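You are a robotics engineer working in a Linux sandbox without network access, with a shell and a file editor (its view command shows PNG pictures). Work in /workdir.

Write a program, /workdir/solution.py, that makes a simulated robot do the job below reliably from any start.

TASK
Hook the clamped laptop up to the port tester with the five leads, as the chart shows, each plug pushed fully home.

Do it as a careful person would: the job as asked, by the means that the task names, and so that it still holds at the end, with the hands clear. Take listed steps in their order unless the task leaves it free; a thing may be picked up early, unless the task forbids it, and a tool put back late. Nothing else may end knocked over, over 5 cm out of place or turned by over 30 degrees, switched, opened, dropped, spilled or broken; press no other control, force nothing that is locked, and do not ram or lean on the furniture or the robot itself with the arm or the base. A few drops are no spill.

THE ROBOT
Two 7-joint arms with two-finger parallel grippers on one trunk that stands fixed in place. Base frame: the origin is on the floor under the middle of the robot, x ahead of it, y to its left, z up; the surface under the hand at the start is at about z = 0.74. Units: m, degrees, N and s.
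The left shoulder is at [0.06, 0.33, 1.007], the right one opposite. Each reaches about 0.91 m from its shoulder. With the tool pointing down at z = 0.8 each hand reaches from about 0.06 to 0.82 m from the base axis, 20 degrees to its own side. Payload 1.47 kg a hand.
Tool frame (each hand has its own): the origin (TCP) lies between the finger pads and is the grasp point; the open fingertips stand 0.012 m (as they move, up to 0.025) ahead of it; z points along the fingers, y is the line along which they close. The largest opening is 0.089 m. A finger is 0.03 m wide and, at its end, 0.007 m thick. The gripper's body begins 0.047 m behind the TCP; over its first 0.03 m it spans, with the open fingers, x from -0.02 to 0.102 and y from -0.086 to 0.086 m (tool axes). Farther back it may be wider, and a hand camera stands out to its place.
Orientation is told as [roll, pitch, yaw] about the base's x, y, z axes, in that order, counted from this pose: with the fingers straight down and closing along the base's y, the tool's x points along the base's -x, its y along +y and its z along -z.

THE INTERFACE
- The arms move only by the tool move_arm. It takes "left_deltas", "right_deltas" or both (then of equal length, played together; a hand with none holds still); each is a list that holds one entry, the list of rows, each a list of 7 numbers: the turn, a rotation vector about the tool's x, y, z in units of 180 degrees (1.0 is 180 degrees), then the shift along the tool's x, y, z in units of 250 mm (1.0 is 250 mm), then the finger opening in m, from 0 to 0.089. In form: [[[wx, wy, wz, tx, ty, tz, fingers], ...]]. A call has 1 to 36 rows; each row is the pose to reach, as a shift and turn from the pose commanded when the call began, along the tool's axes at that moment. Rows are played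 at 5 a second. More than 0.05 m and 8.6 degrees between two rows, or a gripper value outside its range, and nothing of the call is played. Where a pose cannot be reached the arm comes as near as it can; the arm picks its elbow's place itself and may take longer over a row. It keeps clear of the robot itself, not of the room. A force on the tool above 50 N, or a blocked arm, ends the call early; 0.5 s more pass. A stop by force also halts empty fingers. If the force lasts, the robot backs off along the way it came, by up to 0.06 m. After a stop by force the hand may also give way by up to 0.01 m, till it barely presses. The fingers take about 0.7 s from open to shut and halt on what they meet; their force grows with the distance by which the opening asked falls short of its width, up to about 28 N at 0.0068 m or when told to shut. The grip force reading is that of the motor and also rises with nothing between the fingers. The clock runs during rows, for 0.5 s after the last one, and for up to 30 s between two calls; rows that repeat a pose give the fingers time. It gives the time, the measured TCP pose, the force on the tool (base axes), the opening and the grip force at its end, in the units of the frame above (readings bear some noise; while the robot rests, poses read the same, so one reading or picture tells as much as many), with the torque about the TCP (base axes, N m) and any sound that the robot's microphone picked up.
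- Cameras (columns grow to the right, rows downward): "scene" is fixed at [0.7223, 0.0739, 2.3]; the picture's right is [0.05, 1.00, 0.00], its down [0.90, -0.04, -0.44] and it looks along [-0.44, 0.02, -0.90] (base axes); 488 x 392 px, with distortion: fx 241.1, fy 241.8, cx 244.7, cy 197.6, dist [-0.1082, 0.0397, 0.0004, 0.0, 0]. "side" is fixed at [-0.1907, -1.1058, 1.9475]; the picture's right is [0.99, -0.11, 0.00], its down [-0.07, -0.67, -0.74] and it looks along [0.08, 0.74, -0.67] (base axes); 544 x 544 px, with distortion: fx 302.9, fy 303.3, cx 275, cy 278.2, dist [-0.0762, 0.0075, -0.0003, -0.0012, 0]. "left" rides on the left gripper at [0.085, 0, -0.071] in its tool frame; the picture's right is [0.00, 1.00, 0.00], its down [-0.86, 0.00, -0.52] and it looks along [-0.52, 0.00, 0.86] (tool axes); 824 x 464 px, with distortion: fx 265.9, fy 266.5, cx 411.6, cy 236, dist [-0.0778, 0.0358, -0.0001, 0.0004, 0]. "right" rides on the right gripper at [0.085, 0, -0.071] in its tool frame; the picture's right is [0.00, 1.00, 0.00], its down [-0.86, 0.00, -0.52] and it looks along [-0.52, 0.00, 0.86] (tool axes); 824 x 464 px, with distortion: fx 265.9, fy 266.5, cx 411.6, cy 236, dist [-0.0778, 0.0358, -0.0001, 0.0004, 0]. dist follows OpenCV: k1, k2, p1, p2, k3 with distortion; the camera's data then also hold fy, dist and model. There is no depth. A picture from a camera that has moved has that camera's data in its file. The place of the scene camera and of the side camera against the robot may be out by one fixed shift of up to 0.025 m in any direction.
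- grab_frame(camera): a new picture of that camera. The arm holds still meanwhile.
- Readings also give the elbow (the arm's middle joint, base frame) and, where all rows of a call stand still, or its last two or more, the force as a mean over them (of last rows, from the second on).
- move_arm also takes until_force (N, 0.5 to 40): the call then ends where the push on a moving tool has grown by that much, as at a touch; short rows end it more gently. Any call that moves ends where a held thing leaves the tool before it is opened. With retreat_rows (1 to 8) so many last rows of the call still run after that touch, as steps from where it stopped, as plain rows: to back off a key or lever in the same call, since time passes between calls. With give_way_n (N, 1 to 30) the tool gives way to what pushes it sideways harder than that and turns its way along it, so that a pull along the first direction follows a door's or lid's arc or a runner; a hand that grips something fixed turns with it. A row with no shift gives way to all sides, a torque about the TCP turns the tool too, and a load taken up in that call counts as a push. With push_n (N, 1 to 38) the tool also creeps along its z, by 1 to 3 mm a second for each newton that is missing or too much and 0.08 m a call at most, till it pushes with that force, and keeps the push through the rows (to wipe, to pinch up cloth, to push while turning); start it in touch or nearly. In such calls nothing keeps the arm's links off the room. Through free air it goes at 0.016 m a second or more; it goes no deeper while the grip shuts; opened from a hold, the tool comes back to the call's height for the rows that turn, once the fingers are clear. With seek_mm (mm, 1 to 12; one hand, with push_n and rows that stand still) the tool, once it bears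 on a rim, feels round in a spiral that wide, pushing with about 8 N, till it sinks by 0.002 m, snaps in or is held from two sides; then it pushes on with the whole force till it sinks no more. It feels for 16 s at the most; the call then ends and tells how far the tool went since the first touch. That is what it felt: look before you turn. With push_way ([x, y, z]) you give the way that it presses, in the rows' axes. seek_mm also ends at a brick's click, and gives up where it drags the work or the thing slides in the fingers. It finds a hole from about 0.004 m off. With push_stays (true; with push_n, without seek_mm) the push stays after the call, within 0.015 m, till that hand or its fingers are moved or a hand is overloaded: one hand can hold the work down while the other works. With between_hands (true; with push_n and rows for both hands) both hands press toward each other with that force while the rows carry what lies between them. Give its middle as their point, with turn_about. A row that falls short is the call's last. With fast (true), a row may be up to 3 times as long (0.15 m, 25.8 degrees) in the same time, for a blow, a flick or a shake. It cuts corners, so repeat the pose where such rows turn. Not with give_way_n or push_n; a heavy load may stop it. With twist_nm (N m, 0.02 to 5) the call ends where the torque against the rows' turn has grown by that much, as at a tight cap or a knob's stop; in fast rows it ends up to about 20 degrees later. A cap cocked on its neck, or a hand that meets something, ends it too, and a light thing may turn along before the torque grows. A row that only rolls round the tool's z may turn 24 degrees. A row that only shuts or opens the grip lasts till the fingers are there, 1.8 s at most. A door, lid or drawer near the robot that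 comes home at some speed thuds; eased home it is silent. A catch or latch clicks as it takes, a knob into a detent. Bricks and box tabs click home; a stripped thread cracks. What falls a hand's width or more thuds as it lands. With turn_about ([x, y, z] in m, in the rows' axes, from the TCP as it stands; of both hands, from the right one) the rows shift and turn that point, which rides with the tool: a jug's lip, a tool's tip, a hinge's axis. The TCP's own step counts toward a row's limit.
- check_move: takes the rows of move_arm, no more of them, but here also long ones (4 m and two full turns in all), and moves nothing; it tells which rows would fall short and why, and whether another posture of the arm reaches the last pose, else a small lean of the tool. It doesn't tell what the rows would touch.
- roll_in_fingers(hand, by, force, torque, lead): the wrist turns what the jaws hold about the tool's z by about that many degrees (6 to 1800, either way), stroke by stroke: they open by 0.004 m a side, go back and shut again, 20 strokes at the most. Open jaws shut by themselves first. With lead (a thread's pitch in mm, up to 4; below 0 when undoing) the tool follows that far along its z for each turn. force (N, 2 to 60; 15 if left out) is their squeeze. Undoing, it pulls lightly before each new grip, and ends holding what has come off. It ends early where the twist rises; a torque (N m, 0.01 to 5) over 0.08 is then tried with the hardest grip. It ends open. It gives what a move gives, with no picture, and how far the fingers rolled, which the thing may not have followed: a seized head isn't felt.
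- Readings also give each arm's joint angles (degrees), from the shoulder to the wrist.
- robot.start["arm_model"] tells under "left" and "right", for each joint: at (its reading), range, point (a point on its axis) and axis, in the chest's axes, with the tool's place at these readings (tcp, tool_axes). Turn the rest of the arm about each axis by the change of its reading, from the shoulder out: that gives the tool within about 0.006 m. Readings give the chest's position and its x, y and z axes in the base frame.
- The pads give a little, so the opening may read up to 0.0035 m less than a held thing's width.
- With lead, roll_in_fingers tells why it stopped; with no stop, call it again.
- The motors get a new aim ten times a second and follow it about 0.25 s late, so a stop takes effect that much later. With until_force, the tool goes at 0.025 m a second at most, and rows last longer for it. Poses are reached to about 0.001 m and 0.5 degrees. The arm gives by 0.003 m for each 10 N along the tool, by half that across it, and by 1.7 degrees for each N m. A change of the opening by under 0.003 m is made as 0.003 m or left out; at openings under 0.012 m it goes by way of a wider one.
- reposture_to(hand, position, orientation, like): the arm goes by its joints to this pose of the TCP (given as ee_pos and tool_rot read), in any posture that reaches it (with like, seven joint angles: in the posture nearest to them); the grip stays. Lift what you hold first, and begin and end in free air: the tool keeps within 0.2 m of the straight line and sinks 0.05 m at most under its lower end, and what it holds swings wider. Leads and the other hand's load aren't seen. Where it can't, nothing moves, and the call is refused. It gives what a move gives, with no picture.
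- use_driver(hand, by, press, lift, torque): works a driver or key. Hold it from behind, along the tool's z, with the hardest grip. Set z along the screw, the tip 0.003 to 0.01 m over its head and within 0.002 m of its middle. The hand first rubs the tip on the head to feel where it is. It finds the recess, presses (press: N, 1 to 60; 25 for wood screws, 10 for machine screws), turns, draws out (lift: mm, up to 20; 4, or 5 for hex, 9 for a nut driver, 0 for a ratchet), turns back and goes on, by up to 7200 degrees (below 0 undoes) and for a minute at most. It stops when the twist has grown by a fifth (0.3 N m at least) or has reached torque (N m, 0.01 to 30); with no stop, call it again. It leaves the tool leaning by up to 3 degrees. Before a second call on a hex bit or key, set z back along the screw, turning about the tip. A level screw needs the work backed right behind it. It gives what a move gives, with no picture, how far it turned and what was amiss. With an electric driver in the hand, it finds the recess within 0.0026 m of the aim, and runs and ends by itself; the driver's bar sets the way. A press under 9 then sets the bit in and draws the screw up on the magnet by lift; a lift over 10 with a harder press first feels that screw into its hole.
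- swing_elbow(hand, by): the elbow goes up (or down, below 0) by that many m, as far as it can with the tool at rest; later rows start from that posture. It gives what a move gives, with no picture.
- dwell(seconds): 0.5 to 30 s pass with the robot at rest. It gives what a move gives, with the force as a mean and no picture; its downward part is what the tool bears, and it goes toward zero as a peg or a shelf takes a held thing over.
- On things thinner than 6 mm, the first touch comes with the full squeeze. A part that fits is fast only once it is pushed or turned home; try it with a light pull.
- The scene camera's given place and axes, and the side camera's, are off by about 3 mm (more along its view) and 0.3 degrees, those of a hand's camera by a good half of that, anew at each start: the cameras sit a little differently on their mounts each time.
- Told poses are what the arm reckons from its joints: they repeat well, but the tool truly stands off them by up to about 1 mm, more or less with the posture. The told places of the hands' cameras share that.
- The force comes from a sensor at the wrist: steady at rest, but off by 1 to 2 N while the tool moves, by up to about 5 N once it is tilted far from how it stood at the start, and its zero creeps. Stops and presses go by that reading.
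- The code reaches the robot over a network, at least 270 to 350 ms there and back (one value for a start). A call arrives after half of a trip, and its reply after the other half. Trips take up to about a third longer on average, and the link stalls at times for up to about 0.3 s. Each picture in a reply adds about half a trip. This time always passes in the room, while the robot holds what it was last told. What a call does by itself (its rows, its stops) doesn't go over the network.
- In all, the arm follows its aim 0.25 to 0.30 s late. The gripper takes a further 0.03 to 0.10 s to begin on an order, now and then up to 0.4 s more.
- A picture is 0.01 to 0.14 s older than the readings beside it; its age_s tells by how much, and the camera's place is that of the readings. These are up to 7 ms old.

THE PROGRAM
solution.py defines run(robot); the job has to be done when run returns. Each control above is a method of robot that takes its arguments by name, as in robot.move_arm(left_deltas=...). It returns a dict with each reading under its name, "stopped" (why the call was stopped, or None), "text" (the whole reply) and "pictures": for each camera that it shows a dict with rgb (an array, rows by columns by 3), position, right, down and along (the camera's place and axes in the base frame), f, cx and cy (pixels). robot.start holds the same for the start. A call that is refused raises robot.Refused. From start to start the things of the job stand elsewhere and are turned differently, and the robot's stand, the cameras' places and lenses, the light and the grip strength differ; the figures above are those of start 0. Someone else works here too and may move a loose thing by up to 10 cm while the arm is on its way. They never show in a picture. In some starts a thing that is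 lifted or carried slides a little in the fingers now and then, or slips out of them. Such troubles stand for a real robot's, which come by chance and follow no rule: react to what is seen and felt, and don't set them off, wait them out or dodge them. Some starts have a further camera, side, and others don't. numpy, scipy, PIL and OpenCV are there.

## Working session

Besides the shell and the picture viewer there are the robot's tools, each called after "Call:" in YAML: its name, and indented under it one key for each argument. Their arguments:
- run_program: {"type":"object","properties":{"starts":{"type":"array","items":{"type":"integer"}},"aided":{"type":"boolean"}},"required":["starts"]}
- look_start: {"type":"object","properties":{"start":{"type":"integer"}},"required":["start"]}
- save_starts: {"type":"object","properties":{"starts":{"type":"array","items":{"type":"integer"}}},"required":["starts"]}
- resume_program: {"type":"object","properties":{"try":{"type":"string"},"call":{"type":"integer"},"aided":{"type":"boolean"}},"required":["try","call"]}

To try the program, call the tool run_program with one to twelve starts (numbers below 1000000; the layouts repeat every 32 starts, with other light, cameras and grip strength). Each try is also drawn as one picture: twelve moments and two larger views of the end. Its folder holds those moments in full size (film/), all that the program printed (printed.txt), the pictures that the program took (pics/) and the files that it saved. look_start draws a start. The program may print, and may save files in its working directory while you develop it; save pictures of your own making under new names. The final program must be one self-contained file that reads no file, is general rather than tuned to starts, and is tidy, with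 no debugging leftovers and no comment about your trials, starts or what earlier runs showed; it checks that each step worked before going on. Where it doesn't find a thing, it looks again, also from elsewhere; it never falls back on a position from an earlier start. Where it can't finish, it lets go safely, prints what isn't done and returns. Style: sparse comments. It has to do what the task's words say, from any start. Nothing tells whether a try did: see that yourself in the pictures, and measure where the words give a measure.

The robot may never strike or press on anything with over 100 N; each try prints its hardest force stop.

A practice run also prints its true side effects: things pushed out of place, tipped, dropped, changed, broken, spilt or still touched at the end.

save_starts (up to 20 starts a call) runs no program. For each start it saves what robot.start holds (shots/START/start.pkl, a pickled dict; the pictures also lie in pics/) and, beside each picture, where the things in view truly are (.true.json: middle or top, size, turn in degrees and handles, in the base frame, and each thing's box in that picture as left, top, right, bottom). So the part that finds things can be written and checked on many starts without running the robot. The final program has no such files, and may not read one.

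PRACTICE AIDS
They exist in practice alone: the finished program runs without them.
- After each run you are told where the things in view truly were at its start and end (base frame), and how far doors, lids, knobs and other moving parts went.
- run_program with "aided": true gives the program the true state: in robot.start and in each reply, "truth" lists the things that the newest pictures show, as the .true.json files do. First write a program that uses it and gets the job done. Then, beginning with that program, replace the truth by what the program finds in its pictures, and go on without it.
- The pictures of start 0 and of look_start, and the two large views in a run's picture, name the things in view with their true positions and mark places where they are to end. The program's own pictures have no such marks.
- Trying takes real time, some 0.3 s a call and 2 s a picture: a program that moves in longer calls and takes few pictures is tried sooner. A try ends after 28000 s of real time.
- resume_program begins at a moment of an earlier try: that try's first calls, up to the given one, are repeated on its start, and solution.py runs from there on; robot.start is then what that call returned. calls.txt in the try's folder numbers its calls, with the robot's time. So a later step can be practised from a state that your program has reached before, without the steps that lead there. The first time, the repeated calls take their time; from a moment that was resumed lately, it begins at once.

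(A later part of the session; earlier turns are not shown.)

```bash
cd /workdir && cat dev/p4.py
```

```text
# The chart: each lead's two ports, with its plug's measures (m) and its tint against the bench.
Lead = namedtuple('Lead', 'ports width height tip tint')
LEADS = {
    'power': Lead(('DC IN', '19 V'), 0.012, 0.012, 0.010, (1.55, 1.33, 0.52)),
    'network': Lead(('LAN', 'LAN'), 0.016, 0.014, 0.013, (0.53, 0.82, 1.35)),
    'video': Lead(('VIDEO', 'VIDEO'), 0.021, 0.012, 0.009, (0.55, 0.55, 0.55)),
    'data': Lead(('USB', 'USB B'), 0.017, 0.011, 0.009, (1.38, 1.38, 1.38)),
    'sound': Lead(('PHONES', 'LINE IN'), 0.011, 0.011, 0.014, (0.65, 1.13, 0.69)),
}
BODY = 0.028
BOOT = 0.010
CORD_STEP = 0.004
CORD_STEPS = 114

# A plug's place is the middle of its body; its cord is traced from the boot on.
Plug = namedtuple('Plug', 'place yaw cord shows')


def way(yaw):
    return np.stack([np.cos(np.radians(yaw)), np.sin(np.radians(yaw))], -1)


def bearing(vector):
    return np.degrees(np.arctan2(vector[1], vector[0]))


def wrap(angle):
    return (angle + 180) % 360 - 180


def patch(place, yaw, along, across):
    """A grid of points about a place, told along and across a yaw."""
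    return (place + np.multiply.outer(along, way(yaw))[:, None] + np.multiply.outer(across, way(yaw + 90))).reshape(-1, 2)


def disc(diameter):
    return cv2.getStructuringElement(cv2.MORPH_ELLIPSE, (int(diameter) | 1,) * 2)


class Map:
    """The bench from above: for each lead, how much of each cell has its colour."""

    def __init__(self, views, low, high, res, hidden):
        self.low, self.res, self.eyes = np.asarray(low, float), res, [v.origin for v in views]
        self.grid = np.stack(np.meshgrid(*(np.arange(a, b, res) for a, b in zip(low, high)), indexing='ij'), -1)
        points = np.dstack([self.grid, np.full(self.grid.shape[:2], TABLE + 0.003)])
        ratio, clutter, total = 0, 0, 1e-30
        for view in views:
            uv = view.project(points)
            fingers = uv[..., 1] > view.centre[1] + 0.13 * view.focal[1]
            seen = (uv > 1).all(2) & (uv < np.subtract(view.rgb.shape[1::-1], 2)).all(2) & ~fingers
            weight = seen * np.exp(-np.sum((self.grid - view.origin[:2]) ** 2, 2) / 0.008)
            part, strange = self.against_bench(view.sample(points) + 2, seen & ~hidden(self.grid))
            ratio, clutter, total = ratio + weight[..., None] * part, clutter + weight * strange, total + weight
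        self.seen = total > 2e-30
        self.clutter = (clutter / total > 0.5) | hidden(self.grid)
        self.logs = np.log(np.where((self.seen & ~self.clutter)[..., None], ratio / total[..., None], 1))
        light = self.logs.mean(2)
        colour = self.logs - light[..., None]
        strength = np.linalg.norm(colour, axis=2) + 1e-6
        self.share = {}
        for name, lead in LEADS.items():
            tint = np.log(lead.tint)
            hue = tint - tint.mean()
            if hue.std() > 0.01:
                along = colour @ hue / np.linalg.norm(hue)
                share = along / np.linalg.norm(hue) * np.clip((along / strength - 0.7) / 0.15, 0, 1)
            else:
                share = (np.exp(light) - 1) / (lead.tint[0] - 1) * np.clip((0.22 - strength) / 0.1, 0, 1)
            self.share[name] = np.clip(share, 0, 1).astype(np.float32)

    def against_bench(self, top, usable):
        """Each cell's colour as a multiple of the bare bench's there, and where bulky things lie."""
        logs = np.log(cv2.GaussianBlur(top, (0, 0), 0.001 / self.res) / np.median(top[usable], 0))
        strange = ((logs.std(2) > 0.11) | (logs.mean(2) < -0.75)) & usable
        core = cv2.morphologyEx(strange.astype(np.uint8), cv2.MORPH_OPEN, disc(0.034 / self.res))
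        thick = cv2.morphologyEx(strange.astype(np.uint8), cv2.MORPH_OPEN, disc(0.009 / self.res))
        strange = cv2.dilate(ndimage.binary_dilation(core, iterations=int(0.03 / self.res), mask=thick > 0).astype(np.uint8),
                             disc(0.006 / self.res)) > 0
        near = ndimage.distance_transform_edt(~usable | strange, return_distances=False, return_indices=True)
        rough = cv2.medianBlur(np.clip(top[tuple(near)], 1, 255).astype(np.uint8), int(0.06 / self.res) | 1)
        marked = (np.abs(cv2.GaussianBlur(top, (0, 0), 0.001 / self.res) / rough - 1).max(2) > 0.15).astype(np.uint8)
        bare = (usable & ~strange & (cv2.dilate(marked, disc(0.005 / self.res)) == 0)).astype(np.float32)[..., None] + 1e-3
        sigma = 0.006 / self.res
        bench = (cv2.GaussianBlur(np.where(bare > 0.5, top, rough) * bare, (0, 0), sigma) /
                 cv2.GaussianBlur(bare, (0, 0), sigma)[..., None])
        # On a glaring bench, lighter things are clipped: stretch what is left of their lead.
        ratio = top / bench
        return np.where(ratio > 1, 1 + (ratio - 1) * np.clip(0.38 / np.maximum(257 / bench - 1, 0.1), 1, None), ratio), strange

    def at(self, image, places):
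        cells = (np.asarray(places) - self.low) / self.res
        return ndimage.map_coordinates(image, np.moveaxis(cells, -1, 0), order=1)

    def tube(self, path, radius):
        cells = np.round((np.asarray(path) - self.low) / self.res).astype(np.int32)[:, ::-1]
        return cv2.polylines(np.zeros(self.seen.shape, np.uint8), [cells.copy()], False, 1, int(2 * radius / self.res)) > 0

    def trace(self, name, start, yaw, steps=CORD_STEPS // 2):
        """Follows a cord from a plug's boot, across the cords that cover it."""
        turns = np.array([-27, -18, -9, 0, 9, 18, 27])
        paths, yaws, sums = np.array([[start]]), np.array([yaw + 180.0]), np.zeros((1, 1))
        for _ in range(steps):
            ahead = yaws[:, None] + turns
            points = paths[:, -1:] + CORD_STEP * way(ahead)
            totals = sums[:, -1:] + np.minimum(self.at(self.share[name], points), 0.8) - 0.25 - (turns / 45) ** 2
            order = np.argsort(-totals.ravel())
            states = (np.round(points / 0.0015) @ [1e6, 1e3] + np.round(ahead / 18) % 20).ravel()[order]
            i, j = np.unravel_index(order[np.sort(np.unique(states, return_index=True)[1])[:300]], totals.shape)
            paths = np.concatenate([paths[i], points[i, j][:, None]], 1)
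            yaws, sums = ahead[i, j], np.c_[sums[i], totals[i, j]]
        lost = np.maximum.accumulate(sums[0]) - sums[0] > 2.5
        return paths[0, :sums[0, :lost.argmax() if lost.any() else None].argmax() + 1]

    def outline(self, name, place, yaw, eye):
        """Points just inside and just outside a plug's outline, as it is seen from the eye."""
        lead = LEADS[name]
        ahead, left = way(yaw), way(yaw + 90)
        rims = []
        for a, b, out in (((-0.4, 0.5), (0.4, 0.5), left), ((-0.4, -0.5), (0.4, -0.5), -left),
                          ((0.5, -0.4), (0.5, 0.4), ahead), ((-0.5, 0.45), (-0.5, 0.32), -ahead), ((-0.5, -0.45), (-0.5, -0.32), -ahead)):
            rim = place + np.linspace(a, b, 8 if a[0] == -0.5 else 16) * [BODY, lead.width] @ np.array([ahead, left])
            z = lead.height - 0.0005 if (place - eye[:2]) @ out > 0 else 0.0005
            rims.append((eye[:2] + (rim - eye[:2]) * (eye[2] - TABLE - 0.003) / (eye[2] - TABLE - z), out))
        for side in (left, -left):
            rims.append((place - np.linspace(0.018, 0.032, 8)[:, None] * ahead + np.linspace(0.0035, 0.002, 8)[:, None] * side, side))
        return [np.concatenate([rim + reach * out for rim, out in rims]) for reach in (-0.0013, 0.0013)]

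    def refine(self, name, place, yaw):
        eye = min(self.eyes, key=lambda e: np.linalg.norm(e[:2] - place))
        share = cv2.GaussianBlur(self.share[name], (0, 0), 0.0007 / self.res)

        def misfit(step):
            inner, outer = self.outline(name, place + step[:2] / 1000, yaw + 3 * step[2], eye)
            return np.mean(self.at(share, outer) - self.at(share, inner))

        best = optimize.minimize(misfit, np.zeros(3), method='Nelder-Mead',
                                 options=dict(initial_simplex=np.r_[-np.ones((1, 3)), 2 * np.eye(3) - 0.5], xatol=0.05))
        return place + best.x[:2] / 1000, wrap(yaw + 3 * best.x[2]), -best.fun

    def stray_cord(self, name, known):
        """The whole run of a lead's cord through its clearest stretch outside the known mask, or None."""
        cells = np.moveaxis(np.mgrid[-20:21, -20:21], 0, -1) * self.res
        scores, yaws = [], np.arange(0, 180, 10)
        for yaw in yaws:
            along, across = np.abs(cells @ way(yaw)), np.abs(cells @ way(yaw + 90))
            core, sides = (along < 0.018) & (across < 0.0015), (along < 0.018) & (np.abs(across - 0.007) < 0.0015)
            scores.append(cv2.filter2D(self.share[name], -1, core / core.sum() - sides / sides.sum()) * ~known)
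        k, i, j = np.unravel_index(np.argmax(scores), np.shape(scores))
        if scores[k][i, j] > 0.35:
            back, forth = (self.trace(name, self.grid[i, j], yaws[k] + turn, CORD_STEPS) for turn in (0, 180))
            return np.r_[back[::-1], forth[1:]]

    def plugs(self, name, shortest=0.03):
        """The plugs of a lead that lie on the bench, the surest first."""
        lead, shrink = LEADS[name], max(1, round(0.0015 / self.res))
        share = cv2.GaussianBlur(self.share[name], (0, 0), 0.4 * shrink)[::shrink, ::shrink]
        reach = int(0.042 / self.res / shrink)
        cells = np.moveaxis(np.mgrid[-reach:reach + 1, -reach:reach + 1], 0, -1) * self.res * shrink
        scores, yaws = [], np.arange(-180, 180, 10)
        for yaw in yaws:
            along, across = cells @ way(yaw) - 0.001, np.abs(cells @ way(yaw + 90))
            body = (np.abs(along) < BODY / 2) & (across < lead.width / 2)
            stub = (along < -BODY / 2) & (along > -0.036) & (across < 0.002)
            rim = (np.abs(along) < BODY / 2 + 0.008) & (across < lead.width / 2 + 0.009) & (across > lead.width / 2 + 0.003)
            rim |= (along < -0.02) & (along > -0.03) & (across > 0.006) & (across < 0.012)
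            nose = (along > BODY / 2 + 0.011) & (along < BODY / 2 + 0.02) & (across < 0.005)
            kernel = 0.75 * body / body.sum() + 0.25 * stub / stub.sum() - 0.8 * rim / rim.sum() - 0.3 * nose / nose.sum()
            scores.append(cv2.filter2D(share, -1, kernel, borderType=cv2.BORDER_CONSTANT))
        best, turn = np.max(scores, 0), np.argmax(scores, 0)
        found = []
        while best.max() > 0.58 and len(found) < 3:
            i, j = np.unravel_index(best.argmax(), best.shape)
            place, yaw, contrast = self.refine(name, self.grid[i * shrink, j * shrink], yaws[turn[i, j]])
            cord = self.trace(name, place - (BODY / 2 + BOOT) * way(yaw), yaw)
            offsets = self.grid[::shrink, ::shrink] - place
            best[(np.abs(offsets @ way(yaw)) < 0.03) & (np.abs(offsets @ way(yaw + 90)) < lead.width * 0.8)] = 0
            best[i, j] = 0
            if contrast > 0.22 and np.linalg.norm(cord - cord[0], axis=1).max() >= shortest:
                body = patch(place, yaw, np.linspace(-0.012, 0.012, 9), lead.width * np.array([-0.3, 0, 0.3]))
                bare = self.at(self.share[name], body).reshape(9, 3).mean(1).min() > 0.6
                found.append(Plug(place, yaw, cord, bool(bare and contrast > 0.26)))
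        return found

    def lies_over(self, name, cord, other, other_cord):
        """At how many crossings one cord lies on the other, less those where it lies under it."""
        runs = [np.linspace(c[:-1], c[1:], 4, endpoint=False, axis=1).reshape(-1, 2) for c in (cord, other_cord)]
        gaps = distance.cdist(*runs).min(1)
        labels, count = ndimage.label(gaps < 0.002)
        total = 0
        for (i,) in ndimage.minimum_position(gaps, labels, range(1, count + 1)):
            seen = [self.at(self.logs[..., k], runs[0][i:i + 1])[0] for k in range(3)]
            total += np.sign(np.linalg.norm(np.log(LEADS[other].tint) - seen) - np.linalg.norm(np.log(LEADS[name].tint) - seen))
        return total
```

```bash
cd /workdir && cat dev/p5.py dev/p6.py
```

```text
DEVICE = {'left': 'laptop', 'right': 'tester'}
OTHER = {'left': 'right', 'right': 'left'}
WORK_DEPTH = 0.348
SAFE_DEPTH = 0.24
LEAD_SPAN = 0.41
LEAN = -15
GRIP_BACK = 0.006
GRIP_GAP = 0.004
PINCH_OPENING = 0.018
ELBOW_OUT = [-40, 35, 80, 85, -28, 96, -140]

# A grip is the hand, the turn of its tool against what it takes, and its lean.
Grip = namedtuple('Grip', 'hand flip pitch')
Step = namedtuple('Step', 'cost kind place details')


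def in_reach(hand, place, yaw, pitch):
    """Whether an arm gets its tool down on the bench at this place and yaw."""
    arm = (place + 0.25 * np.sin(np.radians(pitch)) * way(yaw)) * [1, SIDE[hand]] - [0.06, 0.33]
    return 0.24 < np.linalg.norm(arm) < 0.70 and bearing(arm) - 28 < SIDE[hand] * yaw < 172


class Bench:
    """What the robot sees of the devices and the leads."""

    def __init__(self, robot):
        self.robot, self.arms = robot, Arms(robot)
        self.shift = {hand: np.zeros(3) for hand in HANDS}
        self.panel, self.plugs, self.hung, self.filled, self.map = {}, {}, {}, set(), None

    @property
    def face(self):
        return np.mean([pose[0] for pose in self.panel.values()])

    @property
    def middle(self):
        return np.mean([pose[1] for pose in self.panel.values()])

    def port(self, name, hand):
        pose, labels = self.panel[hand], [port[0] for port in PANELS[DEVICE[hand]]['ports']]
        slot = (len(labels) - 1) / 2 - labels.index(LEADS[name].ports[hand == 'right'])
        return pose[:2] + slot * PORT_PITCH * way(pose[3] + 90)

    def empty(self, name):
        return [hand for hand in HANDS if (name, hand) not in self.filled]

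    def picture(self, hand):
        return self.robot.grab_frame(camera=hand)['pictures'][hand]

    def view(self, hand):
        return View(self.picture(hand), self.shift[hand])

    def above(self, hand, depth, side, height, pitch):
        """The pose that holds a hand's camera over its half of the bench."""
        turn = attitude(0, pitch)
        return np.array([self.face - depth, self.middle + side * SIDE[hand], TABLE + height]) - turn @ CAMERA, turn

    def find_panels(self):
        for hand in HANDS:
            self.panel[hand] = search_panel(View(self.robot.start['pictures'][hand]), DEVICE[hand])[1]
        self.arms.move({hand: self.above(hand, 0.33, 0.17, 0.2, 10) for hand in HANDS})
        for hand in HANDS:
            score, self.shift[hand] = mounting_shift(self.picture(hand))
        self.arms.move({hand: (np.array([pose[0] - 0.022, pose[1], TABLE + 0.11]), attitude(0, LEAN))
                        for hand, pose in self.panel.items()}, settle=2)
        for hand in HANDS:
            score, self.panel[hand] = fit_panel(self.view(hand), DEVICE[hand], self.panel[hand])

    def hidden(self, grid):
        """Where the devices stand, and what lies beyond the bench's front edge."""
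        mask = grid[..., 0] < self.face - WORK_DEPTH
        for hand, pose in self.panel.items():
            mask |= (grid[..., 0] > pose[0] - 0.003) & (np.abs(grid[..., 1] - pose[1]) < PANELS[DEVICE[hand]]['half'] / 1000 + 0.03)
        return mask

    def stub(self, name, hand):
        """Where the cord of a plug that sits in its port shows on the map."""
        eye = self.map.eyes[HANDS.index(hand)]
        return eye[:2] + (self.port(name, hand) - [0.042, 0] - eye[:2]) * (eye[2] - TABLE - 0.003) / (eye[2] - TABLE - PORT_HEIGHT)

    def seated(self, name, hand):
        """Whether the map shows a lead's cord coming out of its port."""
        stub = patch(self.stub(name, hand), 0, np.linspace(-0.01, 0.006, 5), np.linspace(-0.004, 0.004, 5))
        return self.map.at(self.map.share[name], stub).reshape(5, 5).max(1).mean() > 0.3

    def step_back(self, side=0.17):
        """Both hands high over the bench, with the elbows swung out, where the wrists can turn farthest."""
        self.arms.opening = dict.fromkeys(HANDS, WIDE)
        poses = {hand: self.above(hand, 0.222, side, 0.405, 8) for hand in HANDS}
        self.arms.move(poses, settle=1)
        for hand, (place, _) in poses.items():
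            if np.abs(np.subtract(self.arms.reading[hand + '_joint angles'], ELBOW_OUT))[:3].max() > 35:
                self.arms.reposture(hand, place, [0, 8, 0], ELBOW_OUT)

    def survey(self, side=0.17):
        self.step_back(side)
        centre = np.array([self.face, self.middle])
        self.map = Map([self.view(hand) for hand in HANDS], centre + [-0.35, -0.52], centre + [0.02, 0.44], 0.001, self.hidden)
        self.filled = {port for port in self.filled if self.seated(*port)}
        self.hung = {(name, hand): self.map.trace(name, self.stub(name, hand), 0) for name, hand in self.filled}
        for name in LEADS:
            found = [plug for plug in (self.map.plugs(name) if self.empty(name) else []) if self.is_loose(name, plug.place, 0.03)]
            self.plugs[name] = sorted(found, key=lambda plug: not plug.shows)[:len(self.empty(name))]
        for name in LEADS:
            lacking = len(self.empty(name)) - len(self.plugs[name])
            if lacking:
                self.plugs[name] += self.covered_plugs(name)[:lacking]
            self.plugs[name].sort(key=lambda plug: -plug.place[1])

    def is_loose(self, name, place, margin):
        return all(np.linalg.norm(place - self.stub(*port)) > margin for port in self.filled if port[0] == name)

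    def covered_plugs(self, name):
        """Where plugs that don't show must lie, going by their cord."""
        def end_of(run, hidden):
            yaw = bearing(run[-1] - run[-7])
            cord = np.r_[run, run[-1] + np.outer(np.arange(1, hidden + 1), CORD_STEP * way(yaw))][::-1]
            return Plug(cord[0] + (BODY / 2 + BOOT) * way(yaw), yaw, cord[:CORD_STEPS // 2], False)

        def on_bench(run):
            return self.face - run[-1, 0] < WORK_DEPTH - 0.015

        starts = [(self.stub(*port), 0) for port in self.filled if port[0] == name] + [(plug.cord[0], plug.yaw) for plug in self.plugs[name]]
        runs = [run for start in starts for run in [self.map.trace(name, *start, CORD_STEPS)] if len(run) > CORD_STEPS // 2]
        traced = [end_of(run, CORD_STEPS - len(run)) for run in runs]
        if runs and on_bench(runs[0]):
            return traced
        known = (cv2.dilate(self.map.clutter.astype(np.uint8), disc(0.03 / self.map.res)) > 0) | (self.face - self.map.grid[..., 0] < 0.06)
        for cord in [*self.hung.values(), *(np.r_[[plug.place], plug.cord] for plugs in self.plugs.values() for plug in plugs)]:
            known |= self.map.tube(cord, 0.012)
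        cord = self.map.stray_cord(name, known)
        if cord is None or len(cord) < 24:
            return traced
        own = [plug.cord for plug in self.plugs[name]] + [run for port, run in self.hung.items() if port[0] == name]
        return [end_of(run[:-4], 0) for run in (cord, cord[::-1])
                if on_bench(run) and all(distance.cdist(run[-8:], each).min() > 0.005 for each in own)] + traced

    def room(self, name, plug):
        """Each cell's distance from all that the fingers should miss, and from all but the cords that lie flat."""
        own = self.map.tube(plug.cord, 0.009) | self.map.tube(plug.place + np.outer([-0.02, 0.022], way(plug.yaw)), LEADS[name].width / 2 + 0.009)
        solid = self.map.clutter | ~self.map.seen | (self.face - self.map.grid[..., 0] < 0.006)
        cords = np.zeros_like(solid)
        for other, lead in LEADS.items():
            # Shadows and metal pass for black and white, so those leads count only where they were traced.
            lying = (self.map.share[other] > 0.4) & (np.std(lead.tint) > 0)
            for each in self.plugs[other]:
                if each is not plug:
                    lying |= self.map.tube(each.cord, 0.002)
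                    solid |= self.map.tube(each.place + np.outer([-0.017, 0.014], way(each.yaw)), lead.width / 2)
            for port, cord in self.hung.items():
                if port[0] == other:
                    lying |= self.map.tube(cord, 0.002)
                    solid |= self.map.tube(cord[:17] - [0.005, 0], 0.016) | self.map.tube(self.port(*port) - [[0, 0], [0.045, 0]], 0.035)
            cords |= lying & ~(own & (other == name))
        return [cv2.distanceTransform(1 - taken.astype(np.uint8), cv2.DIST_L2, 3) * self.map.res for taken in (solid | cords, solid)]


class Planner(Bench):
    """Chooses the next step: plug in, lay a plug elsewhere, or draw it into the open by its cord."""

    def __init__(self, robot):
        super().__init__(robot)
        self.history = []

    def tried(self, name, kind, place):
        return sum(lead == name and step.kind == kind and np.linalg.norm(step.place - place) < 0.02 for lead, step in self.history)

    def can_work(self, hand, place, yaw, pitch=LEAN):
        """Whether a hand gets down here, with its body short of the devices and of the bottles beside the tester."""
        x, y = patch(place, yaw, np.array([0.02, -0.102]) + 0.0013 * pitch, [-0.075, 0, 0.075]).T
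        return in_reach(hand, place, wrap(yaw), pitch) and bool(np.all(self.face - x > np.where(y < self.middle - 0.34, 0.045, 0)))

    def grips(self, place, yaw, pitch=LEAN):
        """The grips that reach a place, the handiest first."""
        grips = [Grip(hand, flip, pitch) for flip in (0, 180) for hand in HANDS if self.can_work(hand, place, yaw + flip, pitch)]
        return sorted(grips, key=lambda grip: (grip.flip, -SIDE[grip.hand] * place[1]))

    def grasp_room(self, name, place, yaw, room, ahead=0.012):
        reach = LEADS[name].width / 2 + GRIP_GAP + 0.007
        return self.map.at(room, patch(place, yaw, np.linspace(-0.021, ahead, 11), np.linspace(-reach, reach, 11))).min()

    def slack(self, name, place, length):
        """Whether so much cord reaches from a lead's plugged-in end to this place."""
        return all(np.linalg.norm(place - self.port(*port) + [0.038, 0]) < length for port in self.filled if port[0] == name)

    def stays_on(self, name, plug, end, length):
        """Whether the plug's partner keeps away from the front edge when so much of its cord is pulled to a place."""
        for other in self.plugs[name]:
            gap = other.place - end
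            if other is not plug and np.linalg.norm(gap) > length + 0.01 and self.face - (end + length * way(bearing(gap)))[0] > SAFE_DEPTH:
                return False
        return True

    def hindrance(self, name, hand, partner):
        """What it costs to plug in while the other plug lies here: the cord would loop across it, or tow it along."""
        gap = self.port(name, hand) - partner
        return 5 * (SIDE[hand] * gap[1] < 0.07) + 3 * (np.linalg.norm(gap) > LEAD_SPAN)

    def drags(self, name, plug, bound_for, room):
        """The ways to pinch a plug's cord and pull it, so that the plug comes to lie in the open."""
        reach = PINCH_OPENING / 2 + 0.007
        for i in range(5, min(len(plug.cord) - 2, 52), 3):
            start, yaw = plug.cord[i], bearing(plug.cord[i - 2] - plug.cord[i + 2])
            free = self.map.at(room, patch(start, yaw, np.linspace(-0.015, 0.015, 9), np.linspace(-reach, reach, 9)))
            bare = self.map.at(self.map.share[name], plug.cord[i - 2:i + 3]).mean() > 0.3
            pinch = 5 * max(0, 1 - free.min() / 0.004) + 10 * np.mean(free == 0) + 6 * (not bare) + 3 * self.tried(name, 'drag', start)
            grips = sorted(self.grips(start, yaw, 0), key=lambda grip: abs(wrap(yaw + grip.flip)) > 90)
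            length = BODY / 2 + BOOT + i * CORD_STEP
            for swing in range(-60, 61, 12) if grips and self.face - start[0] < WORK_DEPTH - 0.01 else ():
                for pull in np.arange(0.03, 0.27, 0.015):
                    end = start + pull * way(bearing(start - plug.place) + swing)
                    facing = bearing(plug.place - end)
                    place = end + length * way(facing)
                    if not (0.24 < end[0] < self.face - 0.06 and self.face - place[0] < SAFE_DEPTH + 0.04 * (self.face - end[0] < 0.3) and
                            self.slack(name, end, LEAD_SPAN - i * CORD_STEP) and self.stays_on(name, plug, end, LEAD_SPAN - length)):
                        continue
                    grip = next((grip for grip in grips if self.can_work(grip.hand, end, facing + grip.flip, 0)), None)
                    if grip:
                        track = np.linspace(start, end, 30)
                        sweeps = self.map.at(room, track[self.face - track[:, 0] < WORK_DEPTH - 0.012]).min(initial=1) < 0.008
                        lands, takers = self.grasp_room(name, place, facing, room), self.grips(place, facing)
                        cost = (pinch + 4 * sweeps + 3 * max(0, 1 - lands / 0.01) + max(0, 1 - lands / 0.04) + 3 * (not takers) +
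                                (Grip(bound_for, 0, LEAN) not in takers) + 0.01 * abs(swing) + 2 * pull + 0.5 * (abs(wrap(yaw + grip.flip)) > 90))
                        yield Step(cost, 'drag', start, (grip.hand, (start, yaw + grip.flip), (end, facing + grip.flip)))

    def best_spot(self, name, plug, grip, bound_for, room):
        """The cost, place and yaw of an open spot in the middle for a held plug to be taken up from again."""
        options = [(9, plug.place, plug.yaw)]
        partners = [other.place for other in self.plugs[name] if other is not plug]
        for yaw in SIDE[bound_for] * np.array([60, 35, 15, -15]):
            for depth in np.arange(0.12, 0.285, 0.01):
                for side in np.arange(-0.2, 0.2, 0.01):
                    place = np.array([self.face - depth, self.middle + side])
                    if self.can_work(grip.hand, place, yaw + grip.flip, grip.pitch) and self.slack(name, place, LEAD_SPAN - 0.05):
                        stretch = max([np.linalg.norm(place - other) - 0.34 for other in partners] + [0])
                        takes = all(self.can_work(bound_for, place, yaw + turn * SIDE[bound_for]) for turn in (0, 40))
                        hinders = len(partners) * self.hindrance(name, OTHER[bound_for], place + [0, 0.015 * SIDE[OTHER[bound_for]]])
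                        cost = (3 * max(0, 1 - self.grasp_room(name, place, yaw, room, 0.027) / 0.015) + 5 * (not takes) + hinders +
                                20 * stretch + 4 * abs(side) + 4 * abs(depth - 0.23) + 0.01 * abs(SIDE[bound_for] * yaw - 35))
                        options.append((cost, place, yaw))
        return min(options, key=lambda option: option[0])

    def steps(self, name):
        """All that could be done next about a lead."""
        pairs = list(zip(self.empty(name), self.plugs[name]))
        rooms = {hand: self.room(name, plug) for hand, plug in pairs}
        clear = {hand: [plug.shows and self.grasp_room(name, plug.place, plug.yaw, room) > 0.0015 for room in rooms[hand]] for hand, plug in pairs}
        ready = {hand: clear[hand][0] and bool(self.grips(plug.place, plug.yaw)) for hand, plug in pairs}
        stray = max(pairs, key=lambda pair: SIDE[pair[0]] * (self.middle - pair[1].place[1]), default=[None])[0]
        for hand, plug in pairs:
            under = any(distance.cdist(plug.cord[:40], cord).min() < 0.004 for port, cord in self.hung.items() if port[0] != name)
            waits = len(self.empty(name)) == 2 and not ready.get(OTHER[hand])
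            takes = clear[hand][0] and self.can_work(hand, plug.place, plug.yaw)
            if takes:
                cost = sum(self.hindrance(name, hand, other.place) for _, other in pairs if other is not plug)
                cost += np.linalg.norm(self.port(name, hand) - plug.place) + 4 * waits + 0.5 * under
                yield Step(cost + 2 * self.tried(name, 'plug_in', plug.place), 'plug_in', plug.place, (plug, hand))
            grips = self.grips(plug.place, plug.yaw, LEAN if clear[hand][0] else 0)
            if clear[hand][1] and grips:
                cost, *spot = self.best_spot(name, plug, grips[0], hand, rooms[hand][0])
                cost += 1.5 + 1.5 * waits + 3 * under + 1.5 * (not clear[hand][0]) + 3 * (ready[hand] and hand != stray)
                yield Step(cost + 3 * self.tried(name, 'relay', plug.place), 'relay', plug.place, (plug, grips[0], spot))
            drag = min(self.drags(name, plug, hand, rooms[hand][0]), key=lambda step: step.cost, default=None)
            if drag:
                yield drag._replace(cost=drag.cost + 1 + 3 * (ready[hand] and not (under and hand == stray)))

    def rank(self, name):
        """Leads that are begun come first, then those that lie on top, then those that lie in the middle."""
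        covers = sum(sum(self.map.lies_over(name, plug.cord, other, each.cord) for plug in self.plugs[name] for each in self.plugs[other]) < 0
                     for other in LEADS if other != name)
        aside = abs(np.mean([plug.place[1] for plug in self.plugs[name]]) - self.middle)
        begun = 8 * (len(self.empty(name)) == 1) + 5 * any(lead == name for lead, _ in self.history[-1:])
        return 5 * min(covers, 1) + 20 * aside - begun

    def next_step(self):
        best = (np.inf, None, None)
        for rank, name in sorted((self.rank(name), name) for name in LEADS if self.plugs[name]):
            for step in self.steps(name) if rank < best[0] else ():
                total = rank + step.cost + 2 * max(0, step.cost - 4.5)
                if total < best[0]:
                    best = (total, name, step)
        return best[1:]


def grasp_pose(place, yaw, grip):
    """Leaning fingers reach down to the bench; upright ones stay above the cords beside a plug."""
    turn = attitude(yaw + grip.flip, grip.pitch)
    return np.r_[place - GRIP_BACK * way(yaw + grip.flip), TABLE + (0.0044 if grip.pitch else 0.003)] - FINGER * turn[:, 2], turn


class Job(Planner):
    def approach(self, hand, place, turn):
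        """Brings one hand to a pose over the bench while the other steps aside."""
        goals = {hand: (place, turn), OTHER[hand]: (np.array([0.38, -0.52 * SIDE[hand], 1.1]), attitude(-20 * SIDE[hand]))}
        return self.arms.move(goals, settle=1) or self.arms.move({hand: goals[hand]}, settle=1)

    def lower(self, hand, place, turn):
        """Sets the fingers down by feel; tells how far above the aim they came to rest."""
        self.arms.move({hand: (place + 0.02 * UP, turn)})
        self.arms.move({hand: (place, turn)}, step=0.004, until_force=5, settle=1)
        return self.arms.pose(hand)[0][2] - place[2]

    def let_go(self, hand, opening):
        self.arms.grip(hand, opening)
        self.arms.shift(hand, [-0.01, 0, TABLE + 0.13 - self.arms.pose(hand)[0][2]])

    def holds(self, hand, width):
        return self.arms.opening[hand] == 0 and abs(self.arms.reading[hand + '_opening'] - width) < 0.0013

    def pick(self, name, plug, grip):
        """Takes a plug up; gives the TCP's height at which it had lain, or None."""
        lead, arms, hand, yaw = LEADS[name], self.arms, grip.hand, plug.yaw + grip.flip
        arms.opening[hand] = lead.width + 2 * GRIP_GAP
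        over = next((p for p in plug.place + np.outer([0.05, 0.025], way(yaw)) if self.can_work(hand, p, yaw, grip.pitch)), plug.place)
        if not self.approach(hand, np.r_[over, TABLE + 0.115], attitude(yaw, grip.pitch)):
            return None
        near = Map([self.view(hand)], plug.place - 0.07, plug.place + 0.07, 0.0005, self.hidden)
        same = [p for p in near.plugs(name, 0) if np.linalg.norm(p.place - plug.place) < 0.012 and abs(wrap(p.yaw - plug.yaw)) < 15]
        if not same:
            return None
        if self.lower(hand, *grasp_pose(same[0].place, same[0].yaw, grip)) < 0.003:
            arms.grip(hand, 0)
        level = arms.pose(hand)[0][2]
        if self.holds(hand, lead.width):
            arms.shift(hand, np.r_[-0.02 * way(plug.yaw), 0.11], step=0.03)
            return level if self.holds(hand, lead.width) else None
        if self.holds(hand, lead.height):
            # The plug lies on its side: let it topple.
            turn = attitude(yaw, 0, -55 * SIDE[hand])
            arms.shift(hand, 0.06 * UP)
            arms.move({hand: (np.r_[plug.place, TABLE + 0.04] - FINGER * turn[:, 2], turn)}, step=0.02, until_force=8)
        self.let_go(hand, lead.width + 2 * GRIP_GAP)
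        return None

    def put_down(self, name, grip, level, spot):
        place, turn = grasp_pose(*spot, grip)
        self.arms.move({grip.hand: (np.r_[place[:2], level + 0.11], turn)}, step=0.03)
        self.lower(grip.hand, np.r_[place[:2], level + 0.0005], turn)
        self.let_go(grip.hand, LEADS[name].width + 2 * GRIP_GAP)

    def relay(self, name, plug, grip, spot):
        level = self.pick(name, plug, grip)
        if level is not None:
            self.put_down(name, grip, level, spot)

    def push(self, hand, home, turn, force):
        self.arms.move({hand: (home + 0.016 * heading(self.panel[hand][3])[0], turn)}, step=0.0016, until_force=force)
        return self.arms.pose(hand)[0][0] - home[0]

    def insert(self, name, hand, level):
        """Pushes the held plug into its port; tells whether it went home."""
        lead, arms = LEADS[name], self.arms
        ahead, turn = heading(self.panel[hand][3])[0], attitude(self.panel[hand][3], LEAN)
        home = np.r_[self.port(name, hand), level + PORT_HEIGHT - lead.height / 2] - (BODY / 2 + GRIP_BACK + FINGER * turn[0, 2]) * ahead
        before = home - (lead.tip + 0.006) * ahead
        if len(self.empty(name)) == 1:
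            # The cord goes over what still lies on the bench.
            arms.move({hand: (np.r_[(arms.pose(hand)[0] + before)[:2] / 2, TABLE + 0.21],)}, step=0.03)
        if not (arms.move({hand: (before + 0.06 * UP, turn)}, step=0.03) and self.holds(hand, lead.width)):
            return False
        arms.move({hand: (before, turn)}, step=0.015, settle=1)
        arms.sounds = ''
        depth = self.push(hand, home, turn, 26)
        if 'snap' not in arms.sounds and depth < -0.005 and self.holds(hand, lead.width):
            arms.move({hand: (home + (depth - 0.003) * ahead, turn)}, step=0.01, settle=1)
            arms.play({hand: [np.zeros(6)] * 5}, push_n=24, seek_mm=6, push_way=[float(v) for v in ahead @ turn])
            depth = arms.pose(hand)[0][0] - home[0]
        if 'snap' not in arms.sounds and depth > -0.005 and self.holds(hand, lead.width):
            # The fingers may have met the panel first: take the plug farther back.
            arms.grip(hand, lead.width + 0.004)
            arms.move({hand: (home + (depth - 0.005) * ahead, turn)}, step=0.01, settle=1)
            arms.grip(hand, 0)
            if self.holds(hand, lead.width):
                self.push(hand, home, turn, 33)
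        if 'snap' in arms.sounds:
            return True
        arms.move({hand: (before - 0.004 * ahead, turn)}, step=0.004)
        arms.shift(hand, 0.06 * UP)
        return False

    def plug_in(self, name, plug, hand):
        grip = Grip(hand, 0, LEAN)
        level = self.pick(name, plug, grip)
        if level is None:
            return
        if self.insert(name, hand, level):
            self.filled.add((name, hand))
            self.let_go(hand, LEADS[name].width + 2 * GRIP_GAP)
        elif self.arms.reading[hand + '_opening'] > 0.002:
            self.put_down(name, grip, level, self.best_spot(name, plug, grip, hand, self.room(name, plug)[0])[1:])

    def drag(self, name, hand, start, end):
        arms, turn, level = self.arms, attitude(start[1]), TABLE + FINGER - 0.0003
        arms.opening[hand] = PINCH_OPENING
        if not self.approach(hand, np.r_[start[0], TABLE + 0.12], turn):
            return
        if self.lower(hand, np.r_[start[0], level], turn) < 0.0025 and 0.001 < arms.grip(hand, 0) < 0.005:
            arms.move({hand: (np.r_[0.9 * start[0] + 0.1 * end[0], level + 0.008], turn)}, step=0.01)
            arms.move({hand: (np.r_[end[0], level + 0.008], attitude(end[1]))}, step=0.012)
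        self.let_go(hand, PINCH_OPENING)

    def work(self):
        self.find_panels()
        for _ in range(STEPS):
            self.survey()
            name, step = self.next_step()
            if not step:
                break
            self.history.append((name, step))
            getattr(self, step.kind)(name, *step.details)


STEPS = 32


def run(robot):
    Job(robot).work()
```

```bash
cd /workdir && cat dev/t14.py dev/t13.py dev/dbg.py dev/build.sh dev/bx.sh; cat dev/t10.py dev/ms.py dev/draw.py
```

```text
import sys,glob; sys.path.insert(0,'dev')
from rp import *
parts(globals())
import os
if not os.path.exists('dev/near.pkl'):
  S=[]
  for f in sorted(glob.glob('runs/020_*/N.pkl')):
    d=pickle.load(open(f,'rb')); j=Job(R()); j.panel=d['panel']
    for e in d['near']:
        p=Plug(*e['plug']); n=e['name']; v=View(e['pic'],d['shift'][e['hand']])
        t=min((t for t in e['truth'] if t['name']==n+' plug'),key=lambda t:np.linalg.norm(np.array(t['centre'][:2])-p.place))
        yaw=t['yaw']+90; c=np.array(t['centre'][:2])-way(yaw)*(LEADS[n].tip-0.01)/2
        m=Map([v],p.place-0.07,p.place+0.07,0.0005,j.hidden); ps=[q for q in m.plugs(n,0) if np.linalg.norm(q.place-p.place)<0.012]
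        S.append(dict(s=f[14:-6],n=n,pic=e['pic'],shift=d['shift'][e['hand']],c=c,yaw=yaw,far=(p.place,p.yaw),old=(ps[0].place,ps[0].yaw) if ps else None))
  pickle.dump(S,open('dev/near.pkl','wb'))
S=pickle.load(open('dev/near.pkl','rb'))
def err(e,p): return [(p[0]-e['c'])@way(e['yaw'])*1000,(p[0]-e['c'])@way(e['yaw']+90)*1000,wrap(p[1]-e['yaw'])]
def report(tag,f):
    print(tag)
    for n in LEADS:
        E=np.array([err(e,p)+list(p[2:]) for e in S if e['n']==n for p in [f(e)] if p is not None])
        print('  ',n[:5],len(E),'mean',E.mean(0).round(2),'min',E.min(0).round(2),'max',E.max(0).round(2))
if __name__=='__main__':
    report('far',lambda e:e['far']); report('old',lambda e:e['old'])
    ims=[]
    for e in S:
        if e['s'] not in('2','39','45'): continue
        v=View(e['pic'],e['shift']); g=np.linspace(.03,-.03,200)
        G=e['c']+g[:,None,None]*way(e['yaw'])+g[None,:,None]*way(e['yaw']+90)
        ims.append(np.clip(v.sample(np.dstack([G,np.full((200,200),TABLE+LEADS[e['n']].height/2)])),0,255).astype(np.uint8)[...,::-1].copy())
    mont.mont(ims,'v/a.png',9)
import sys; sys.path.insert(0,'dev')
from rp import *
parts(globals())
ims=[]
for a in sys.argv[1:]:
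    r,ks=a.split(':')
    for k in ks.split(','):
        j=job(globals(),r,int(k)); j.survey()
        l=[l for l in open(f'runs/{r}/log.txt') if l.startswith(k+' t=')][0].split(); name=l[5]; d,y=float(l[7][1:]),float(l[8])
        hand='left' if 'left' in ' '.join(l) else 'right'
        plug=min(j.plugs[name],key=lambda p:np.linalg.norm(p.place-[j.face-d,j.middle+y]))
        v=View(pic(r,j.call+1,hand),j.shift[hand]); m=Map([v],plug.place-0.05,plug.place+0.05,0.0005,j.hidden)
        ps=m.plugs(name,0); im,P=draw(m,{name:ps},z=1.5)
        raw=np.clip(v.sample(np.dstack([m.grid,np.full(m.seen.shape,TABLE+.003)])),0,255).astype(np.uint8)[::-1,::-1,::-1]
        raw=cv2.resize(raw,None,fx=1.5,fy=1.5); cv2.putText(raw,r[-7:]+':'+k,(3,15),0,.5,(0,255,255),1)
        ims+=[raw,im]
        print(a,k,[((p.place-plug.place)@way(plug.yaw)*1000).round(1) for p in ps],[round(p.yaw-plug.yaw) for p in ps])
mont.mont(ims,'v/a.png',6)


import pickle, traceback
np.set_printoptions(precision=3, suppress=True, linewidth=200)
class Spy:
    def __init__(s, r): s.r, s.n, s.start, s.clock, s.last = r, 0, r.start, 0, {}
    def __getattr__(s, k):
        f = getattr(s.r, k)
        if k == 'Refused': return f
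        def g(*a, **kw):
            o = f(*a, **kw); s.n += 1; s.clock = o.get('clock', s.clock)
            if k == 'grab_frame': s.last[kw['camera']] = s.n; s.truth = o.get('truth')
            st = o.get('stopped')
            if o.get('heard') and o['heard'] != 'snap': log('  !! heard', o['heard'], 'call', s.n)
            if k == 'reposture_to': log('  reposture', kw['hand'])
            if st and 'as much as was asked' not in st: log('  !! stopped', st[:110], 'call', s.n)
            if 'out of reach' in o.get('text', '') or 'fell short' in o.get('text', ''): log('  !! reach', s.n, [l for l in o['text'].split('\n') if 'reach' in l or 'short' in l][0][:150])
            return o
        return g
LOG = open('log.txt', 'w')
def log(*a): print(*a, file=LOG, flush=True)
class Dbg(Job):
    k = -1; story = ''
    def survey(s, *a):
        was = set(s.filled); r = super().survey(*a); s.k += 1
        if was - s.filled: log('  !! unseated', was - s.filled); s.story += ' (unseated)'
        s.im, s.P = draw(s.map, s.plugs, s.hung)
        s.save('')
        pickle.dump(dict(shift=s.shift, panel=s.panel, filled=was, pics=dict(s.robot.last), call=s.robot.n, history=[(n, t.kind, t.place) for n, t in s.history]), open(f's{s.k:02d}.pkl', 'wb'))
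        miss = [n for n in LEADS if len(s.plugs[n]) < len(s.empty(n))]
        if miss: log(f'  !! survey {s.k} misses', miss); s.story += '?'
        return r
    def save(s, tag):
        cv2.putText(s.im, f'{s.k} {tag}', (5, 45), 0, 0.7, (0, 255, 255), 2); cv2.imwrite(f'm{s.k:02d}.png', s.im)
    def next_step(s):
        name, t = super().next_step()
        if t:
            log(f'{s.k} t={s.robot.clock:.0f} call {s.robot.n}', told(s, name, t)); mark(s.im, s.P, t); s.save(f'{t.kind} {name} c{t.cost:.1f}')
            s.story += ' ' + dict(drag='d', relay='r', plug_in='I')[t.kind] + name[0] + ('%.0f' % t.cost if t.cost > 3.5 else '')
        return name, t
    def pick(s, *a):
        r = super().pick(*a)
        if r is None: s.story += '!'; log('   !! pick failed')
        return r
    def insert(s, *a):
        r = super().insert(*a)
        if not r: s.story += '!!'; log('   !! insert failed')
        return r
    def lower(s, hand, place, turn):
        r = super().lower(hand, place, turn)
        if r > 0.002: log('   lower rest %.4f' % r); s.story += '^'
        return r
    def holds(s, hand, w):
        r = super().holds(hand, w)
        if not r: log('   !! opening', s.arms.reading[hand + '_opening'])
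        return r
    def push(s, hand, home, turn, force):
        r = super().push(hand, home, turn, force); e = (s.arms.pose(hand)[0] - home) * 1000
        if 'snap' not in s.arms.sounds or abs(e).max() > 2.5: log('   push', force, e, s.arms.reading.get('heard'))
        if 'snap' not in s.arms.sounds: s.story += ' (nosnap)'
        return r
def run(robot):
    j = Dbg(Spy(robot))
    try: j.work()
    except Exception: log(traceback.format_exc()); j.story += ' EXC'
    print(len(j.filled), 'filled', j.story)
cd /workdir; cat dev/p1.py dev/p2.py dev/p3.py dev/p4.py dev/p5.py dev/p6.py dev/draw.py dev/dbg.py > solution.py
# bx.sh xfile run k : experiment build with the saved state of survey k
cd /workdir; cat dev/p1.py dev/p2.py dev/p3.py dev/p4.py dev/p5.py dev/p6.py dev/draw.py > solution.py
python - $2 $3 >> solution.py <<'P'
import sys,pickle
s=pickle.load(open(f'runs/{sys.argv[1]}/s{int(sys.argv[2]):02d}.pkl','rb'))
print('STATE=',dict(shift={k:v.tolist() for k,v in s['shift'].items()},panel={k:v.tolist() for k,v in s['panel'].items()},filled=sorted(s['filled'])))
print('call',s['call']-2,file=sys.stderr)
P
cat dev/$1.py >> solution.py
import sys; sys.path.insert(0,'dev')
from rp import *
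parts(globals())
ims=[]; full='-v' in sys.argv
for a in sys.argv[1:]:
    if a=='-v': continue
    r,ks=a.split(':')
    for k in ks.split(','):
        j=job(globals(),r,int(k)); was=set(j.filled); t=time.time(); j.survey(); t1=time.time()
        im,P=draw(j.map,j.plugs,j.hung); n,s=j.next_step()
        print(r[-7:],k,was-j.filled or '',s and told(j,n,s),'%.1f %.1f'%(t1-t,time.time()-t1))
        if s: mark(im,P,s)
        if full:
            for n in LEADS:
                if j.plugs[n]: print('   rank %.1f'%j.rank(n),[told(j,n,s) for s in j.steps(n)])
        cv2.putText(im,r[-7:]+':'+k,(5,45),0,0.7,(0,255,255),2); ims.append(im)
mont.mont(ims,'v/a.png',3 if len(ims)>4 else 2,z=0.7 if len(ims)>4 else 1)
import sys,glob; sys.path.insert(0,'dev'); import mont
r=sys.argv[1]; ks=[int(k) for k in sys.argv[2:]]
fs=[f'runs/{r}/m{k:02d}.png' for k in ks]
mont.mont(fs,'v/a.png',3 if len(fs)>4 else 2,z=0.7 if len(fs)>4 else 1)
COL=dict(power=(0,200,255),network=(255,80,0),video=(0,0,0),data=(255,255,255),sound=(0,170,0))
def draw(m,plugs,hung={},z=1):
    im=np.full(m.seen.shape+(3,),128,np.float32)
    for k,s in m.share.items(): im+=s[...,None]*(np.array(COL[k])-128)
    im[m.clutter]=(128,100,160); im[~m.seen]=(60,60,60)
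    im=np.ascontiguousarray(np.clip(im,0,255).astype(np.uint8)[::-1,::-1])
    if z!=1: im=cv2.resize(im,None,fx=z,fy=z)
    H,W=m.seen.shape
    def P(p): c=(np.asarray(p)-m.low)/m.res; return np.round(np.stack([W-1-c[...,1],H-1-c[...,0]],-1)*z).astype(np.int32)
    for k,ps in plugs.items():
        for p in ps:
            a,l=way(p.yaw),way(p.yaw+90); w=LEADS[k].width/2
            cv2.polylines(im,[P([p.place+a*u+l*v for u,v in ((-.014,-w),(.014,-w),(.022,0),(.014,w),(-.014,w))])],True,(0,0,255) if p.shows else (255,255,0),1)
            for q in P(p.cord)[::2]: cv2.circle(im,tuple(int(v) for v in q),1,(0,0,255),-1)
    for c in hung.values():
        for q in P(c)[::2]: cv2.circle(im, tuple(map(int, q)), 1, (255, 255, 0), -1)
    return im,P

def mark(im,P,t):
    p=lambda x:tuple(map(int,P(x)))
    if t.kind=='drag': cv2.arrowedLine(im,p(t.details[1][0]),p(t.details[2][0]),(255,0,255),2)
    else: cv2.circle(im,p(t.place),25,(255,0,255),2)
    if t.kind=='relay': q,y=t.details[2]; cv2.arrowedLine(im,p(q-0.015*way(y)),p(q+0.02*way(y)),(0,255,255),2,tipLength=0.3)
def told(j,name,t):
    at=lambda p,y:'(%.2f %.2f %.0f)'%(j.face-p[0],p[1]-j.middle,wrap(y))
    d=t.details
    return '%s %s c%.1f '%(t.kind,name,t.cost)+(f'{d[0]} {at(*d[1])}>{at(*d[2])}' if t.kind=='drag' else at(d[0].place,d[0].yaw)+(f' {d[1]}' if t.kind=='plug_in' else f' {tuple(d[1])} >{at(*d[2])}'))
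```

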